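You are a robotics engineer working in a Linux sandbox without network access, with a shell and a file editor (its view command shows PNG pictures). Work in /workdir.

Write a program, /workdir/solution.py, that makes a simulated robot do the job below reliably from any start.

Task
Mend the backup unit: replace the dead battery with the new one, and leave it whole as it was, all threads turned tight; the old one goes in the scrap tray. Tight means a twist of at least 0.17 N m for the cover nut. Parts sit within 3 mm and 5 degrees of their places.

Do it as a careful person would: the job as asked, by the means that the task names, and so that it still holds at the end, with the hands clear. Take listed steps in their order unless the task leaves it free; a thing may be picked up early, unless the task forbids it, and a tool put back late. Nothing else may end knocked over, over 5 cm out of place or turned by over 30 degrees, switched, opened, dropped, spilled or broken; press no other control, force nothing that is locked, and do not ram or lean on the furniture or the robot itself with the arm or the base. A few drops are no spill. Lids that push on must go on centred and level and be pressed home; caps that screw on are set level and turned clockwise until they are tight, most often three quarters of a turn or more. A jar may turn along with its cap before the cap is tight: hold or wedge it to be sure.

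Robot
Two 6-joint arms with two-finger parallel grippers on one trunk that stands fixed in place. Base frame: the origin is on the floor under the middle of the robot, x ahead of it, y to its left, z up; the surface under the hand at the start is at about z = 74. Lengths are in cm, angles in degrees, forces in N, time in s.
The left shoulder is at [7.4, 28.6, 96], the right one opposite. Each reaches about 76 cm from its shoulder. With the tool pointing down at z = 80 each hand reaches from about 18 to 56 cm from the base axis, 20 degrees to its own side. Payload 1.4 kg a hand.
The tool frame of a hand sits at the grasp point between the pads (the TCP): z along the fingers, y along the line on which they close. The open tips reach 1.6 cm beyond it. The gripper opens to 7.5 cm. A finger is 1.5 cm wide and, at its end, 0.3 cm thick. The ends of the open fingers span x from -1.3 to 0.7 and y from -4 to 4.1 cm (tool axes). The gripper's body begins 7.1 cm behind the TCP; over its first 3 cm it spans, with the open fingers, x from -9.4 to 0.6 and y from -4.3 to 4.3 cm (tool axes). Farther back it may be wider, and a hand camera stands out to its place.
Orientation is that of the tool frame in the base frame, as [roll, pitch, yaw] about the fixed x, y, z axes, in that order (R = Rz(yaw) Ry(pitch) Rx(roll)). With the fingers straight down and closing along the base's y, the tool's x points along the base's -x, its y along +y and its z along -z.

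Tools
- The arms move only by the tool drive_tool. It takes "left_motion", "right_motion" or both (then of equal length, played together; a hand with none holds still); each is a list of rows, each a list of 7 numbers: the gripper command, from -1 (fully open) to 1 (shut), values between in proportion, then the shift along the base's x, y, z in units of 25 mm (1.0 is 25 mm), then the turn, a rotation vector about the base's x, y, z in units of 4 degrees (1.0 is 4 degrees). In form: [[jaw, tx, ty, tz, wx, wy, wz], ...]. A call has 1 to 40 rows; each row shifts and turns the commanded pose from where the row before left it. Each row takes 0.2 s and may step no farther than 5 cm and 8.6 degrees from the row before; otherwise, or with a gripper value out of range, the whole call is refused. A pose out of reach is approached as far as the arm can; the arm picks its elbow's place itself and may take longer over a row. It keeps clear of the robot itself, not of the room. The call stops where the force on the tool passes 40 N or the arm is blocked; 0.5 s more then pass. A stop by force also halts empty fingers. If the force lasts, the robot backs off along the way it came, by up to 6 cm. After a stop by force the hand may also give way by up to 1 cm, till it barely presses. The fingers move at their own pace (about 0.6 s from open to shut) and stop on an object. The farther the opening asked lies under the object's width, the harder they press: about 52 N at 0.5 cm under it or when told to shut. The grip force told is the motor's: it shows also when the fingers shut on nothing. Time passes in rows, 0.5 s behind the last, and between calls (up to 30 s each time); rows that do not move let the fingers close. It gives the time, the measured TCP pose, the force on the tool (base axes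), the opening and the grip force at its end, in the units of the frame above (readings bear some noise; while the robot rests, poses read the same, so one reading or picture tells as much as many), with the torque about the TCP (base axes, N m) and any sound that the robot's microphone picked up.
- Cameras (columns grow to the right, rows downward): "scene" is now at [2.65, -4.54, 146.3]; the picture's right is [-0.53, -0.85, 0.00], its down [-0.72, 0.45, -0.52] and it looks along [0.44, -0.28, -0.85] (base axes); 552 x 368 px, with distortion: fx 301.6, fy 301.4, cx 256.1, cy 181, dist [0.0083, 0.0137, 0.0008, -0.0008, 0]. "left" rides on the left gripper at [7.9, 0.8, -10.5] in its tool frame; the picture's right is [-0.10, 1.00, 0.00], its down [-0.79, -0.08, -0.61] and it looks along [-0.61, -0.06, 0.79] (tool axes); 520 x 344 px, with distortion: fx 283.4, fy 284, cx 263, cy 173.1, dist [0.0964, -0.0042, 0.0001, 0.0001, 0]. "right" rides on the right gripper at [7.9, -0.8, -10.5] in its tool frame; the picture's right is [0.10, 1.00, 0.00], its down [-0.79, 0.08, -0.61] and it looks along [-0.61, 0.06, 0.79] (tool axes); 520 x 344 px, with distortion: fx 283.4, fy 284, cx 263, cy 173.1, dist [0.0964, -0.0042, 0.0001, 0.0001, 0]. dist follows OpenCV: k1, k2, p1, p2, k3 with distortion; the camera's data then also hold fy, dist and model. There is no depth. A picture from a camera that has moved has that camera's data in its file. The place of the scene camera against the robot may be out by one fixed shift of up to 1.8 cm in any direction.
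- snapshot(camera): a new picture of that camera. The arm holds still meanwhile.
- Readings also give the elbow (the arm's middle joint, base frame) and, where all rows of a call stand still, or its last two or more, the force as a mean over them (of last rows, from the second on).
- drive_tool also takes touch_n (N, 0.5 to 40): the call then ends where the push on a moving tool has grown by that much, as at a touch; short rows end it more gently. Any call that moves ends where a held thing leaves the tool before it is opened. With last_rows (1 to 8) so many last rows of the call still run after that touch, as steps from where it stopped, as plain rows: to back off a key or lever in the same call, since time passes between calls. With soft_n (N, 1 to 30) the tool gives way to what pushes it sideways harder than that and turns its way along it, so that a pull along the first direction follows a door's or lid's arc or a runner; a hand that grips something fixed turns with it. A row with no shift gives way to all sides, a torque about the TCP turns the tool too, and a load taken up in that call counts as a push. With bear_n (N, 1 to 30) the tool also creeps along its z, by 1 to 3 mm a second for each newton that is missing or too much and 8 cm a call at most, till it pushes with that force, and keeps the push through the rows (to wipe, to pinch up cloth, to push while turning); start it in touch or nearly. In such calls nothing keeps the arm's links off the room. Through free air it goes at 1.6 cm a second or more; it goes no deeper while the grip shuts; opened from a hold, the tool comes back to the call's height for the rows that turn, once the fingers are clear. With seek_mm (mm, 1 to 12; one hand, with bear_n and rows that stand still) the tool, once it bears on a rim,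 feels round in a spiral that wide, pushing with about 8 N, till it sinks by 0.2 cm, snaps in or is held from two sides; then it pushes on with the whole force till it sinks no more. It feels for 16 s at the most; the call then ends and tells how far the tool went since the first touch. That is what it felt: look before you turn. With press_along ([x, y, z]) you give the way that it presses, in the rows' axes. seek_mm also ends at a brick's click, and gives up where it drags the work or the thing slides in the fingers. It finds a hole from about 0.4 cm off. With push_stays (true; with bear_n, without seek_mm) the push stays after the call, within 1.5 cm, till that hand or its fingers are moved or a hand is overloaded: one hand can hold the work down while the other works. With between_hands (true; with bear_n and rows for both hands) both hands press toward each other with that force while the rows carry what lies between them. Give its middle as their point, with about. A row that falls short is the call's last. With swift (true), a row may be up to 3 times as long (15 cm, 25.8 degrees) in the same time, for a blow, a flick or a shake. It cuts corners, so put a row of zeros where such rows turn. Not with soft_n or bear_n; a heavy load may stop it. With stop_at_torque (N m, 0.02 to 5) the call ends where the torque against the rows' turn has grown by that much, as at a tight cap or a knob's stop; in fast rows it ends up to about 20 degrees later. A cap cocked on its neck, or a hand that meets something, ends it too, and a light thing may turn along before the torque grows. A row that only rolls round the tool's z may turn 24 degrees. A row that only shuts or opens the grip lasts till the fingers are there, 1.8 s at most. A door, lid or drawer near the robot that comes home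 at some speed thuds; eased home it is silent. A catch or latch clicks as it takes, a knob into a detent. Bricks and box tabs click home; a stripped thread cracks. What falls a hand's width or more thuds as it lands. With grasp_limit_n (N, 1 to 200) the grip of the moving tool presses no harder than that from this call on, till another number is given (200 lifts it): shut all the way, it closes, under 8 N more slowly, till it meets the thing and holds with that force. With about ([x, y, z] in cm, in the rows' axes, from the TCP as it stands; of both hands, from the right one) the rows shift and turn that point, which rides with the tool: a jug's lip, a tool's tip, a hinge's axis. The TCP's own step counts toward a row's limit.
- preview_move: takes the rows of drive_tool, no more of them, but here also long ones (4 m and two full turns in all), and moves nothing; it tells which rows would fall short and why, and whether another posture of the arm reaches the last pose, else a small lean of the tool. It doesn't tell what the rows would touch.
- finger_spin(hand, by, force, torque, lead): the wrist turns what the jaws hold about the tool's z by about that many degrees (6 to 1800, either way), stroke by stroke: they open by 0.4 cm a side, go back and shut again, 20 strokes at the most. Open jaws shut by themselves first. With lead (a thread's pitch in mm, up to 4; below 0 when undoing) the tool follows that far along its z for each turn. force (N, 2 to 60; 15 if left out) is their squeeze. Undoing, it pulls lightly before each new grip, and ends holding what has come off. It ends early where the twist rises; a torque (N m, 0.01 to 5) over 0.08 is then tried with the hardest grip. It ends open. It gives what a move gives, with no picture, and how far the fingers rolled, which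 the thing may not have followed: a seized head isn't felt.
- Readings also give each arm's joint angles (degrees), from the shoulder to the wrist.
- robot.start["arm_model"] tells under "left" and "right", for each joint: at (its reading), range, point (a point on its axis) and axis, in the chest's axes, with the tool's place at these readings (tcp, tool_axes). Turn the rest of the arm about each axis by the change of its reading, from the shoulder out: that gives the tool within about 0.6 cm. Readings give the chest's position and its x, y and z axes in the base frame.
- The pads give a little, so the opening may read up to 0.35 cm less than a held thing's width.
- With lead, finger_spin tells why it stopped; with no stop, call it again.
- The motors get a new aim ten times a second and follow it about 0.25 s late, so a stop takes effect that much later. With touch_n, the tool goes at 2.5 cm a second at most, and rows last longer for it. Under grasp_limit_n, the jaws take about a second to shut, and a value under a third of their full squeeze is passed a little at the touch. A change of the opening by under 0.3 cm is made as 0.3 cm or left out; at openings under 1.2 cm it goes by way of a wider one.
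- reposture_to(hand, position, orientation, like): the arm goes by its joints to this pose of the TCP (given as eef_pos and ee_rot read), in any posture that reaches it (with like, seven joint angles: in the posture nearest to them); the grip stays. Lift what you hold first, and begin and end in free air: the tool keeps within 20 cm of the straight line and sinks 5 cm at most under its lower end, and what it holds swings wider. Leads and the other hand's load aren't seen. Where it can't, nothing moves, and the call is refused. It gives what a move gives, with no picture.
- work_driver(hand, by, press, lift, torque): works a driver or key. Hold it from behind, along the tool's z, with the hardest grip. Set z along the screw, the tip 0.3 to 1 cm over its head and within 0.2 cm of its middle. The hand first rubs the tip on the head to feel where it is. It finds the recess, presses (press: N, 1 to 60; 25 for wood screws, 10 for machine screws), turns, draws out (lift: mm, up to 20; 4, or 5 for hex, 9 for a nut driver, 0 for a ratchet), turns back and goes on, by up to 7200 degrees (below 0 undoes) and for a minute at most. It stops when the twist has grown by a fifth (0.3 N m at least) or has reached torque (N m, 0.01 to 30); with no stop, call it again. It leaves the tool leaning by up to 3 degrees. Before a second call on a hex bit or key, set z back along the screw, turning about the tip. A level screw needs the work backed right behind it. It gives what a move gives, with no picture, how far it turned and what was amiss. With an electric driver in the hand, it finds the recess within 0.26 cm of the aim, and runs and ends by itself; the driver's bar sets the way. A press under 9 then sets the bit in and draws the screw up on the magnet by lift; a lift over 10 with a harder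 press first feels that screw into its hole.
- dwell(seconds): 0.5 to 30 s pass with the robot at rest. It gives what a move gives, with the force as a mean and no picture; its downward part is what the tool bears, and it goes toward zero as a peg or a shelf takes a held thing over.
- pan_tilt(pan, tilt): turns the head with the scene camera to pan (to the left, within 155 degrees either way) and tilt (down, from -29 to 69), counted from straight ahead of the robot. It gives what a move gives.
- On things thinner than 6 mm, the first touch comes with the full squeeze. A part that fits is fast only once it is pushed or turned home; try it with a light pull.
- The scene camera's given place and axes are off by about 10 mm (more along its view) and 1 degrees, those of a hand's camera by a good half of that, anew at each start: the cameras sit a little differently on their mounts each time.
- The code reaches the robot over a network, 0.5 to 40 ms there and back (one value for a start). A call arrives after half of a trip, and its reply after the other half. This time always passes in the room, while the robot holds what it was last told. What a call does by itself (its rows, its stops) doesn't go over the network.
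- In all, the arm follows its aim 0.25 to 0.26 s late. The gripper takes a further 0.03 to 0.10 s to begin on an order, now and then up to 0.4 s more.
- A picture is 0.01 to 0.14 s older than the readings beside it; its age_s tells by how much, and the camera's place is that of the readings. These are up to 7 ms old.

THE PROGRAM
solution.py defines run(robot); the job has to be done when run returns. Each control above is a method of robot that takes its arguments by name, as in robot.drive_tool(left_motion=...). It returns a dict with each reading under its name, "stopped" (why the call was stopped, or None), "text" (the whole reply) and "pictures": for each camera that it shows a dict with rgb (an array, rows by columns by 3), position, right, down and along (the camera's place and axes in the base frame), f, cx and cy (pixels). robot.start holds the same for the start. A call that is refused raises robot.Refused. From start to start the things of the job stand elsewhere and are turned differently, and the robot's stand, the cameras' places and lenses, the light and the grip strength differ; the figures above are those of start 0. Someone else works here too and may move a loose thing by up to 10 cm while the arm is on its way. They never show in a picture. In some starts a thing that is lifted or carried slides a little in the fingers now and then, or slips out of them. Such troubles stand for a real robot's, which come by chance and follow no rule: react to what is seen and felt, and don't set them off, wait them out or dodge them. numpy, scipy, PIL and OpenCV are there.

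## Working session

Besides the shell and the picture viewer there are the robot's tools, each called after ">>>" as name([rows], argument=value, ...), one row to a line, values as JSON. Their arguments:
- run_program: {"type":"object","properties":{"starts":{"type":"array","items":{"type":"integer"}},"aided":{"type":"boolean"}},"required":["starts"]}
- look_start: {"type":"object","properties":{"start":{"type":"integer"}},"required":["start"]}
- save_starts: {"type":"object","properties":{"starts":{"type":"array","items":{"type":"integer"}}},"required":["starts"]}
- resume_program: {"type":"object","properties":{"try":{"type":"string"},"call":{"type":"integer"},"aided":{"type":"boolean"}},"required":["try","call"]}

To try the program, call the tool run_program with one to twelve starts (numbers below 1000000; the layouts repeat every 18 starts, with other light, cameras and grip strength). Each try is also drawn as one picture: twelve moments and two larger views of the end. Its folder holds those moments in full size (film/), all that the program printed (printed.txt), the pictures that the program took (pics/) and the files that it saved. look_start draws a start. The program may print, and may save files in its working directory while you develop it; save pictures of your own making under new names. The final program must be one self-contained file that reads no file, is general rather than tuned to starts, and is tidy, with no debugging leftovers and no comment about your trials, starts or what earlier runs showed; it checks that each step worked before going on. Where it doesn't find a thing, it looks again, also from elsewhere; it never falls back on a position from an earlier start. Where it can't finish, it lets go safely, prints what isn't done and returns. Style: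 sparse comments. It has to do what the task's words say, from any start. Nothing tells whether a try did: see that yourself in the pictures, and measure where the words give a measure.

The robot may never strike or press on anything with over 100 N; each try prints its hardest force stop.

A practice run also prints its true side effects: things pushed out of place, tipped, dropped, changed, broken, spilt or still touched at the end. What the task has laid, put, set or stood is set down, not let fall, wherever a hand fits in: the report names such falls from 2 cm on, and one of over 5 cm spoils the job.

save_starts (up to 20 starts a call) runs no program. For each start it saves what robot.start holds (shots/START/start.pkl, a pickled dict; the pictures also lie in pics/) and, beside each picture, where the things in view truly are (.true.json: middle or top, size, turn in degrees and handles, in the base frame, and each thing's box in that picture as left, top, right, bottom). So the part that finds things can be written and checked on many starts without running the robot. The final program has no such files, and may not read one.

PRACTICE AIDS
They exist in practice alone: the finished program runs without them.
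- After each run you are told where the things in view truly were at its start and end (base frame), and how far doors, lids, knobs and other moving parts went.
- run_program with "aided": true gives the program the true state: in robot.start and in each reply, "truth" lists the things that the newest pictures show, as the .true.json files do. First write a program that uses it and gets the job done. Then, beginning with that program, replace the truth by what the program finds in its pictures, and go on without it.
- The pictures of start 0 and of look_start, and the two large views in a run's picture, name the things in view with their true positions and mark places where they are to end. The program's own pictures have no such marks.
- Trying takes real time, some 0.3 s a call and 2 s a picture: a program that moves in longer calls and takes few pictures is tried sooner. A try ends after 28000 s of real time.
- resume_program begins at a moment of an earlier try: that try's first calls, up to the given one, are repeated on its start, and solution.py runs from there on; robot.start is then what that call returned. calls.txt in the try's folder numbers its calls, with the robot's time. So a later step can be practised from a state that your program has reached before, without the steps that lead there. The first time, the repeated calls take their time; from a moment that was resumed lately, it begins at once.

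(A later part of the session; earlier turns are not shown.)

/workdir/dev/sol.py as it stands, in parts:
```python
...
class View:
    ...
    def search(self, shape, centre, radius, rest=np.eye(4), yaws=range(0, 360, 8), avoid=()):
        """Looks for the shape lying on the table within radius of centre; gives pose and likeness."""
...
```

```bash
cd /workdir && grep -v -E " (travel|undo|back|do) " runs/028_start30/log.txt | cut -c1-190 | tail -60
```

```text
246 456 snap 30 left
246 456 gauge cover fit 0.97 315 in tool [ 0.    0.   -0.01  0.    0.04  0.01] width 1.56
248 460 put cover 0.20 [-0.09  0.03  0.07 -0.02  0.06  0.16] [-1.7  0.8  4.7]
252 464 snap 31 left
252 464 see cover 0.40 fit 0.96 308 like 0.77 [ 0.05  0.02 -0.02  0.03 -0.22  0.01] err [ 0.74  0.45 -0.04 -0.85]
252 464 === STEP 5 take off the clamp bar cpu 26
252 464 route clamp bar l x0.0 yaw-0 lean16 ->(34,36,90) c4.4
255 468 snap 32 left
255 468 see backup unit 0.40 fit 0.71 693 like 0.70 [ 0.02  0.05 -0.07  0.08 -0.36  0.24] err [ 0.54  0.26 -0.02 -0.73]
259 472 reach clamp bar [-0.16  0.06 -0.11  0.17  0.01 -0.07]
261 476 lift clamp bar [-0.21  0.14 -0.07 -0.09  0.35  0.07] [-0.4 -0.5 -3.1]
262 476 snap 33 left
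262 476 gauge clamp bar fit 0.77 67 in tool [ 0.09 -0.01 -0.1  -0.04  1.06  0.34] width 1.29
264 480 snap 34 left
264 480 gauge clamp bar fit 0.94 69 in tool [ 0.06  0.01  0.1   0.05 -0.9  -0.17] width 1.29
266 484 put clamp bar 0.20 [-0.32 -0.04 -0.15  0.02  0.74  0.04] [-1.7 -0.5  6.3]
270 488 snap 35 left
270 488 see clamp bar 0.40 fit 0.96 105 like 0.73 [-0.03 -0.02 -0.17 -0.24 -0.02 -0.09] err [ 0.51  0.55 -0.18 -0.08]
270 488 === STEP 6 take off the contact bridge cpu 27
270 488 route contact bridge l x0.0 yaw90 lean16 ->(63,5,-105) c4.1
273 492 snap 36 left
273 492 see backup unit 0.40 fit 0.73 598 like 0.70 [ 0.07  0.11  0.02  0.15 -0.34  0.02] err [ 0.57  0.36  0.07 -0.7 ]
277 496 reach contact bridge [ 0.06 -0.01  0.16 -0.45 -0.57  0.19]
279 499 lift contact bridge [-0.11  0.07 -0.07  0.03  0.48 -0.07] [-3.3 -0.3 -2.6]
280 499 snap 37 left
280 499 gauge contact bridge fit 0.80 158 in tool [-0.05  0.   -0.26  0.17  0.21 -0.3 ] width 3.50
282 504 snap 38 left
282 504 gauge contact bridge fit 0.75 159 in tool [ 0.    0.    0.03  0.09  0.79 -0.07] width 3.50
284 508 put contact bridge 0.20 [-0.05 -0.03  0.19 -0.03 -0.01 -0.08] [-6.3  4.2  5.1]
288 512 snap 39 left
288 512 see contact bridge 0.40 fit 0.93 89 like 0.78 [ 0.01 -0.07  0.25  0.01  0.06 -0.27] err [ 0.59 -0.09  0.14 -0.33]
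288 512 === STEP 7 put the dead battery in the scrap tray cpu 28
288 512 route dead battery l x1.5 yaw-0 lean48 ->(48,-19,-46) c9.6
291 517 snap 40 left
291 517 see backup unit 0.40 fit 0.76 487 like 0.68 [-0.03 -0.29 -0.   -0.03 -0.06 -0.26] err [ 0.53  0.07  0.04 -0.97]
293 520 reach dead battery [ 0.01 -0.07  0.02 -0.12  0.22 -0.21]
295 524 lift dead battery [-0.22  0.03 -0.    0.21  0.29  0.03] [ 0.2 -0.4 -8.8]
296 524 snap 41 left
296 524 gauge dead battery fit 0.61 54 in tool [-0.01  0.02 -0.01  0.47 -0.84  0.  ] width 4.29
298 529 snap 42 left
298 529 gauge dead battery fit 0.71 51 in tool [ 0.02 -0.    0.02 -0.01  0.41  0.1 ] width 4.29
298 529 see scrap tray 0.40 fit 0.32 76 like 0.68 [-1.13  0.36 -0.42 -0.66  1.54  2.53] err [-1.14  0.4  -0.37  2.29]
298 529 see scrap tray 1.50 fit 0.46 66 like 0.70 [-3.76  0.95 -0.08 -0.11  0.55  0.47] err [-3.8   0.97 -0.03  0.22]
300 535 put dead battery 0.20 [ 0.43 -0.02  0.52 -0.23 -0.74  0.49] [-7.5  9.9  2. ]
304 539 snap 43 left
304 539 see dead battery 0.40 fit 0.63 168 like 0.39 [ 0.15 -0.2   0.33 -0.52 -0.24  0.14] err [ 0.31 -0.35  0.33 -0.17]
304 539 see dead battery 1.50 fit 0.65 167 like 0.39 [ 0.15 -0.21  0.33 -0.63 -0.23  0.14] err [ 0.31 -0.35  0.33 -0.17]
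304 539 TROUBLE the dead battery is not where it was
307 547 snap 44 scene
307 547 spot dead battery 0.34 (array([ 43.66, -17.54,  74.15]), np.float64(84.0)) err [ -0.63   0.46  -0.25 128.97]
309 551 snap 45 right
309 551 spot dead battery 0.28 (array([ 42.65, -16.67,  74.  ]), np.float64(88.0)) err [ -1.65   1.32  -0.4  132.66]
311 556 snap 46 right
311 556 spot dead battery 0.38 (array([ 44.18, -17.28,  74.04]), np.float64(-43.0)) err [-0.09  0.72 -0.36  1.82]
314 565 snap 47 left
314 565 spot dead battery 0.27 (array([ 37.87, -28.4 ,  73.53]), np.float64(-174.0)) err [  -6.45  -10.4    -0.87 -129.21]
317 574 snap 48 right
317 574 spot dead battery 0.39 (array([ 44.95, -18.06,  73.98]), np.float64(-46.0)) err [ 0.65 -0.02 -0.42 -0.69]
320 587 snap 49 left
320 587 spot dead battery 0.46 (array([ 40.85, -27.54,  73.97]), np.float64(-6.0)) err [-3.41 -9.55 -0.43 38.84]
```

```bash
cd /workdir/tmp && python mv.py 3 1 28:30:42 28:30:43 28:30:44 28:30:45 28:30:46 28:30:48
```

```text
(no output)
```

View /workdir/tmp/a.png

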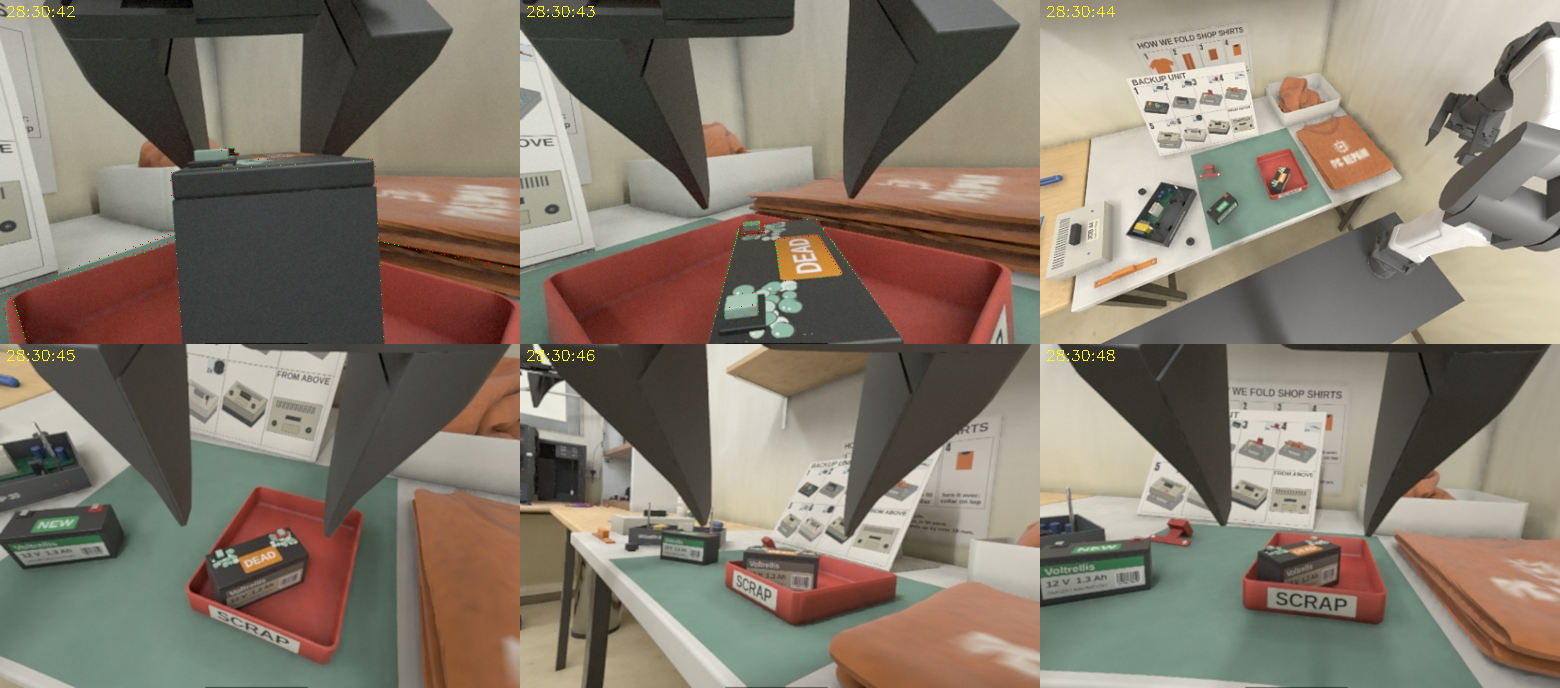

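```bash
cd /workdir && cat > tmp/sm.py <<'E'
import sys,re,glob
for pat in sys.argv[1:]:
  for d in sorted(glob.glob(f'/workdir/runs/{pat}*')):
    print('##',d.split('/')[-1])
    try: L=open(d+'/log.txt').read().splitlines()
    except FileNotFoundError: continue
    step=''; out=[]; do=[]
    for l in L:
        w=l.split(); k=w[2] if len(w)>2 else ''
        if k=='===': step=w[4]; continue
        show=k in('TROUBLE','SHORT','DROPPED','bad','pinch','slide','push','pushed','restored') or (k=='STOPPED' and 'torque grew' not in l) or (k=='spot' and step!='0')
        if k=='above':
            m=re.search(r'above (\D+) (\d+)',l); show=int(m.group(2))>0
        if k=='rubbed': show=True
        if k=='see':
            m=re.search(r'fit (\S+) (\d+) like (\S+) \[(.*?)\]',l); g=[float(x) for x in m.group(4).split()]
            show=float(m.group(1))<.5 or float(m.group(3))<.5 or max(map(abs,g[:2]))>1
        if k=='gauge':
            m=re.search(r'fit (\S+) (\d+) in tool \[(.*?)\]',l); g=[float(x) for x in m.group(3).split()]
            show=float(m.group(1))<.55 or max(map(abs,g[:3]))>.4 or max(map(abs,g[3:]))>3
        if k=='seat':
            m=re.search(r'(\S+) \[(.*?)\]',l); g=[float(x) for x in m.group(2).split()]
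            show=float(m.group(1))<.5 or max(map(abs,g[:3]))>.2 or max(map(abs,g[3:5]))>2.5
        if k=='do' and 'True' in l: show=True
        if k=='route' and 'NONE' in l: show=True
        if show: print(' s'+step,re.sub(r'\s+',' ',l.replace('np.float64','').replace('array',''))[:170])
E
python tmp/sm.py 028_start22 028_start19 028_start28; grep -E " (do|undo|pull) " runs/028_start22/log.txt | cut -c1-150 | sed -n '1,15p;29,60p'
```

```text
## 028_start22
 s12 385 652 rubbed [ 0.03 -0.06 0.5 0.06 -0.08 0. ] [ 5. 2.3 -1.6]
 s12 437 777 do 2040.63 True False [-0.25 0.15 0.07 0.04 0.82 0.03] [1.9 0.3 1.2] [ 0.05 -0.07 0. ] 2.21
 s12 442 784 do 2192.66 False True [-0.03 0.04 -0.04 -0.38 0.35 0.02] [-2.4 -2.4 2.5] [ 0.29 -0.06 0.5 ] 2.21
 s13 466 812 rubbed [ 0.04 -0.01 0.52 0.09 0.01 -0.07] [ 3.2 -1.3 -2.3]
 s13 518 938 do 2035.31 True False [-0.07 0.14 -0.04 -0.04 0.49 0.02] [4.3 0.2 2.3] [ 0.02 0.11 -0.16] 2.18
 s13 528 952 do 2232.92 True False [-0.03 -0.17 -0.12 -0.49 0.4 0.01] [-4.7 1.5 -0.5] [-0.02 -0.02 -0.08] 2.18
 s13 538 966 do 2272.92 True False [-0.04 -0.25 -0.01 -0.06 -0.09 0.01] [-3.3 1.3 -1.5] [-0.04 0.12 -0.07] 2.18
 s13 543 973 do 2292.92 False True [-0.05 -0.01 -0.09 -0.23 0.08 0.02] [-0.2 -1.1 2.2] [0.04 0.03 0.43] 2.30
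## 028_start19
 s0 43 76 see new battery 0.40 fit 0.93 391 like 0.79 [ 1.35 -0. 0.14 -0.5 0.2 2.21] err [0.63 0.16 0.14 0.53]
 s7 267 497 see scrap tray 0.40 fit 0.37 99 like 0.76 [ 0.03 0.02 -0.06 -0.06 -0.12 -0.9 ] err [ -0.27 0.05 -0.01 -179.57]
 s7 267 497 see scrap tray 1.50 fit 0.51 104 like 0.79 [ 1.28 -2.02 0.59 -0.46 -0.37 -1.02] err [ 0.98 -1.99 0.59 -179.69]
 s7 273 505 see dead battery 0.40 fit 0.29 185 like 0.41 [-0.03 -0.23 0.93 -0.06 0.23 -0.7 ] err [ 0.63 -0.61 0.93 -0.52]
 s7 273 505 see dead battery 1.50 fit 0.36 146 like 0.35 [-2.22 0.49 0.53 -0.21 0.07 0.24] err [-1.56 0.12 0.53 0.42]
 s7 273 505 TROUBLE the dead battery is not where it was
 s7 276 514 spot dead battery 0.45 (([ 47.33, -22.61, 73.89]), (106.0)) err [-0.38 -0.2 -0.51 -1.91]
 s7 278 518 spot dead battery 0.52 (([ 47.42, -22.4 , 74.03]), (109.0)) err [-0.29 -0. -0.37 0.61]
 s7 288 534 see scrap tray 0.40 fit 0.05 110 like 0.13 [-0.01 0.04 -0.02 0.01 -0.03 0.31] err [ 0.97 -1.86 0.03 179.62]
 s7 288 534 see scrap tray 1.50 fit 0.71 111 like 0.68 [-1.39 1.93 0.04 -0.29 0.68 1.02] err [ -0.39 0.04 0.09 -179.66]
 s10 345 608 see clamp bar 0.40 fit 0.05 150 like -0.15 [ 0.22 0.45 0.02 -0.01 0.04 -0.85] err [-4.49 -2.01 0.01 0.09]
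 s10 345 608 see clamp bar 1.50 fit 0.46 86 like 0.31 [ 1.08 2.51 0.07 0.07 0.06 -0.08] err [-3.63 0.05 0.06 0.86]
 s10 345 608 TROUBLE the clamp bar is not where it was
 s10 348 613 spot clamp bar 0.68 (([51.99, 56.82, 74.12]), (-3.0)) err [ -1.31 0.12 0.11 178.8 ]
 s10 351 618 see clamp bar 0.40 fit 0.49 250 like 0.65 [ 0.97 0.33 0.1 0.09 -0.35 1.9 ] err [ -0.34 0.45 0.09 -179.29]
 s10 351 618 see clamp bar 1.50 fit 0.48 250 like 0.64 [ 0.98 0.33 0.1 0.14 -0.22 2.03] err [ -0.33 0.45 0.09 -179.17]
 s10 369 643 seat clamp bar 0.81 [ 0.04 0.04 -0.05 2.76 -0.35 -0.22]
 s12 463 824 do 2037.81 True False [ 0.18 -0.23 0.07 -0.6 -0.27 0. ] [6.8 4.1 2.6] [-0.1 -0.09 -0.26] 2.15
 s12 468 831 do 2227.69 False True [-0.13 -0.09 -0.24 -0.49 0.65 0.01] [-1.8 -2.4 2.5] [0.02 0.05 0.41] 2.28
 s13 490 861 rubbed [ 0.05 -0.05 0.53 -0.05 -0.03 -0.01] [ 8.4 -1.6 -0.4]
 s13 542 992 do 2036.36 True False [ 0.09 -0.31 -0.11 -1.23 0.08 0. ] [ 4.7 -0.1 2.3] [ 0.01 0.12 -0.08] 2.15
 s13 547 999 do 2237.22 False True [-0.11 -0.02 -0.19 -0.07 0.24 0. ] [0. 0.6 3.4] [-0.06 0.11 0.38] 2.18
## 028_start28
 s1 47 92 route new battery NONE
 s10 362 628 rubbed [-0.05 0.03 3.07 0.18 0.26 -0.16] [ 5.5 -1.4 -0.7]
 s12 504 887 do 2090.99 True False [-0.03 0.07 0.05 0.71 0.38 -0. ] [6.3 0.2 2. ] [-0.03 0. -0.14] 2.15
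 s12 514 900 do 2203.42 True False [ 0.11 0.02 0.05 0.31 -0.79 -0.01] [-5.2 1.4 -0.4] [-0.04 0.14 -0.05] 2.15
 s12 519 907 do 2223.42 False True [-0.13 0.12 -0.28 0.13 0.65 -0. ] [-4.1 -2.5 3.4] [ 0.22 -0.09 0.48] 2.15
 s13 537 932 rubbed [-0.01 -0.07 1.09 -0.07 -0.35 0.1 ] [ 6.5 -1.7 4.7]
 s13 542 936 above right nut 1 (0, 0) [-0.03 -0.08 1.63 -0.02 0.66 0.1 ]
 s13 544 941 rubbed [ 0.14 -0.2 1.08 -0.02 -0.34 -0.05] [-0.7 0.7 1.9]
 s13 547 944 above right nut 2 (0, 0) [-0.03 -0.01 1.51 0.22 0.56 0.05]
 s13 549 949 rubbed [ 0.11 -0.05 1.08 -0.17 -0.33 -0.02] [-1.9 -0.4 0.5]
 s13 554 952 above right nut 3 [0.1 0. ] [ 0.11 -0.04 1.56 0.23 0.67 0.03]
 s13 556 957 rubbed [ 0.16 -0.06 1.11 -0.31 -0.37 -0.1 ] [-1.5 0.3 1.1]
 s13 559 960 above right nut 4 [-0.09 0.08] [-0.06 0.07 1.54 0. 0.61 0.21]
 s13 612 1095 do 2041.14 True False [ 0.04 -0.21 0.03 -0.97 -0.42 -0.01] [2.2 1. 1.1] [-0.01 0.06 -0.07] 2.15
 s13 617 1102 do 2189.88 False True [-0.13 0.04 -0.14 -0.35 0.43 -0.01] [-5.3 0.5 1.2] [ 0.11 -0.24 0.41] 2.18
70 139 undo 215 [-0.    0.06 -0.11  0.36 -0.02 -0.27] [-3.4  1.3 -2.9] [-0.02  0.19 -0.1 ] 2.18
75 150 undo 430 [-0.02  0.07  0.05  0.23  0.21 -0.11] [-7.9  0.6 -3.4] [-0.14 -0.03 -0.11] 2.14
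80 161 undo 645 [-0.02  0.07  0.01  0.23  0.08 -0.35] [-9.6 -0.6 -3.1] [ 0.33 -0.38  0.01] 2.24
85 172 undo 860 [-0.01  0.07  0.08  0.24 -0.12 -0.17] [-4.2 -0.4 -1.3] [ 0.03 -0.03 -0.02] 2.30
90 183 undo 1075 [ 0.05 -0.    0.12  0.36 -0.07 -0.39] [-5.8  0.2 -1.2] [ 0.12 -0.18 -0.11] 2.24
95 194 undo 1290 [-0.    0.02  0.03  0.17 -0.06 -0.43] [-7.6  0.3 -3.9] [-0.07 -0.05 -0.06] 2.14
100 205 undo 1505 [-0.02  0.1  -0.02  0.45  0.09 -0.66] [-3.4 -0.2 -2.8] [ 0.    0.09 -0.07] 2.24
105 216 undo 1720 [ 0.    0.05 -0.05  0.36 -0.15 -0.32] [-3.5  0.5 -2.4] [ 0.07  0.   -0.07] 2.30
110 226 undo 1935 [-0.    0.07 -0.03  0.52 -0.01 -0.42] [-4.3  1.2 -2.6] [-0.06  0.16 -0.03] 2.27
115 237 undo 2150 [ 0.1   0.02  0.06  0.35 -0.16 -0.54] [-0.3  1.9 -1.8] [ 0.02 -0.17 -0.07] 2.14
116 239 pull [-0.   -0.01  0.09  0.29  0.1  -0.26] [  0.5   0.5 -10.3]
121 250 undo 2365 [ 0.11  0.17  0.22  0.47 -0.2  -0.4 ] [-3.4 -0.2  0.4] [ 0.11  0.02 -0.04] 2.21
122 251 pull [ 0.2   0.07  1.06  0.51 -0.22 -0.21] [ 0.3  0.3 -3.2]
138 281 undo 215 [-0.02  0.04 -0.12 -0.01  0.19 -0.05] [-3.9  3.4 -3. ] [ 0.    0.11 -0.09] 2.27
143 292 undo 430 [-0.   -0.01 -0.11 -0.21  0.05 -0.54] [-3.6  2.1 -5.4] [-0.01  0.16 -0.08] 2.27
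397 680 do 323.86 False False [-0.1   0.24 -0.02  0.55  0.03  0.  ] [-3.1 -1.5  1.4] [ 0.03 -0.11  0.08] 2.27
402 692 do 538.24 False False [-0.11  0.23 -0.06  0.54  0.09  0.  ] [-4.3 -1.7  0.3] [ 0.02 -0.09  0.07] 2.30
407 704 do 752.76 False False [-0.1   0.26 -0.04  0.7  -0.08  0.  ] [-1.9 -1.   1.1] [-0.11  0.14  0.04] 2.21
412 717 do 967.33 False False [-0.03  0.21  0.09  0.48 -0.07  0.  ] [1.5 0.3 3. ] [-0.06 -0.12  0.12] 2.18
417 729 do 1181.80 False False [-0.1   0.29 -0.08  0.59 -0.17  0.  ] [-3.  -2.4  1.6] [-0.01  0.11  0.09] 2.24
422 742 do 1396.55 False False [-0.13  0.26 -0.09  0.37 -0.15  0.  ] [-2.9 -0.8  0.3] [0.01 0.04 0.11] 2.30
427 754 do 1611.13 False False [-0.13  0.26 -0.08  0.78 -0.    0.  ] [-2.4 -0.4  0.2] [-0.06  0.16  0.09] 2.27
432 765 do 1825.55 False False [-0.16  0.08 -0.12  0.09  0.15  0.  ] [-3.3 -0.9  0. ] [-0.07  0.02  0.07] 2.18
437 777 do 2040.63 True False [-0.25  0.15  0.07  0.04  0.82  0.03] [1.9 0.3 1.2] [ 0.05 -0.07  0.  ] 2.21
442 784 do 2192.66 False True [-0.03  0.04 -0.04 -0.38  0.35  0.02] [-2.4 -2.4  2.5] [ 0.29 -0.06  0.5 ] 2.21
468 818 do 0 False False [-0.09  0.07 -0.04 -0.25  0.47  0.  ] [-5.8 -0.2  1. ] [-0.27 -0.41  0.08] 2.27
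473 829 do 104.35 False False [-0.03  0.15  0.04  0.01  0.1   0.  ] [-3.9 -0.3  1.7] [-0.06 -0.08  0.08] 2.30
478 841 do 319.20 False False [ 0.01  0.16 -0.09  0.01 -0.05  0.  ] [-1.8  0.7  1.7] [-0.09 -0.25  0.08] 2.21
483 852 do 533.46 False False [ 0.04  0.25 -0.07 -0.12 -0.1   0.  ] [-2.3  0.2  2.6] [0.1  0.18 0.1 ] 2.18
488 864 do 747.91 False False [ 0.02  0.17 -0.08  0.   -0.01  0.  ] [-1.1 -0.6  1. ] [-0.06 -0.01  0.05] 2.27
493 877 do 962.15 False False [ 0.03  0.11 -0.05  0.07 -0.41  0.  ] [0.4 1.1 2.3] [-0.13 -0.07  0.12] 2.30
498 889 do 1176.79 False False [ 0.    0.25 -0.08  0.18 -0.33  0.  ] [-3.4  0.2  2.2] [-0.15  0.05  0.04] 2.24
503 901 do 1391.19 False False [-0.    0.28 -0.15  0.07 -0.14  0.  ] [-3.6 -0.3  1. ] [0.01 0.11 0.1 ] 2.18
508 914 do 1605.72 False False [ 0.05  0.25 -0.04  0.11 -0.22  0.  ] [1.4 0.7 3.4] [-0.08 -0.11  0.12] 2.27
513 927 do 1820.40 False False [ 0.02  0.29 -0.04  0.33  0.1   0.  ] [-6.6 -0.7  1.5] [ 0.02 -0.36  0.06] 2.30
518 938 do 2035.31 True False [-0.07  0.14 -0.04 -0.04  0.49  0.02] [4.3 0.2 2.3] [ 0.02  0.11 -0.16] 2.18
523 945 do 2212.92 False False [-0.04  0.06 -0.14 -0.14  0.49  0.02] [-4.3 -0.9  0.7] [ 0.25 -0.09  0.2 ] 2.27
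528 952 do 2232.92 True False [-0.03 -0.17 -0.12 -0.49  0.4   0.01] [-4.7  1.5 -0.5] [-0.02 -0.02 -0.08] 2.18
533 959 do 2252.92 False False [ 0.16 -0.08 -0.01 -0.11 -0.12  0.02] [-4.8 -0.2  3.4] [ 0.01 -0.06  0.33] 2.30
538 966 do 2272.92 True False [-0.04 -0.25 -0.01 -0.06 -0.09  0.01] [-3.3  1.3 -1.5] [-0.04  0.12 -0.07] 2.18
543 973 do 2292.92 False True [-0.05 -0.01 -0.09 -0.23  0.08  0.02] [-0.2 -1.1  2.2] [0.04 0.03 0.43] 2.30
```

```bash
cd /workdir/tmp && grep -n -E " (snap|see dead|spot dead)" ../runs/028_start19/log.txt | grep -B1 -E "dead" | cut -c1-60; cat z.py; python mv.py 2 1.5 28:19:38 28:19:39 28:19:41 28:19:42
```

```text
220:273 505 snap 41 left
221:273 505 see dead battery 0.40 fit 0.29 185 like 0.41 [-0
222:273 505 see dead battery 1.50 fit 0.36 146 like 0.35 [-2
225:276 514 snap 42 scene
226:276 514 spot dead battery 0.45 (array([ 47.33, -22.61,  
228:278 518 snap 43 right
229:278 518 spot dead battery 0.52 (array([ 47.42, -22.4 ,  
232:281 523 snap 44 right
233:281 523 see dead battery 0.40 fit 0.73 233 like 0.56 [-0
--
244:294 542 snap 47 right
245:294 542 see dead battery 0.40 fit 0.78 246 like 0.60 [-0
from mv import *
def crop(a,x,y,w,h,sc,marks=True,gam=.55):
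    v=snap(a) if isinstance(a,str) else a
    if marks and hasattr(v,'marks'): v.marks=v.marks[-1:] if marks is True else [v.marks[marks-1]]
    else: v.marks=[]
    im=image(v,sc,gam=gam); return im[int(y*sc):int((y+h)*sc),int(x*sc):int((x+w)*sc)]
if __name__=='__main__':
    sheet([crop('24:8:51',180,110,170,230,3.6),crop('24:8:16',165,110,170,230,3.6),crop('24:8:44',175,110,170,230,3.6)],3)
    a=cv2.imread('/workdir/tmp/a.png')
    sheet([crop('24:8:40',140,140,255,130,3.6),crop('24:8:59',135,150,255,130,3.6,1)],2)
    b=cv2.imread('/workdir/tmp/a.png'); w=min(a.shape[1],b.shape[1])
    cv2.imwrite('/workdir/tmp/a.png',np.vstack([a[:,:w],b[:,:w]]))
```

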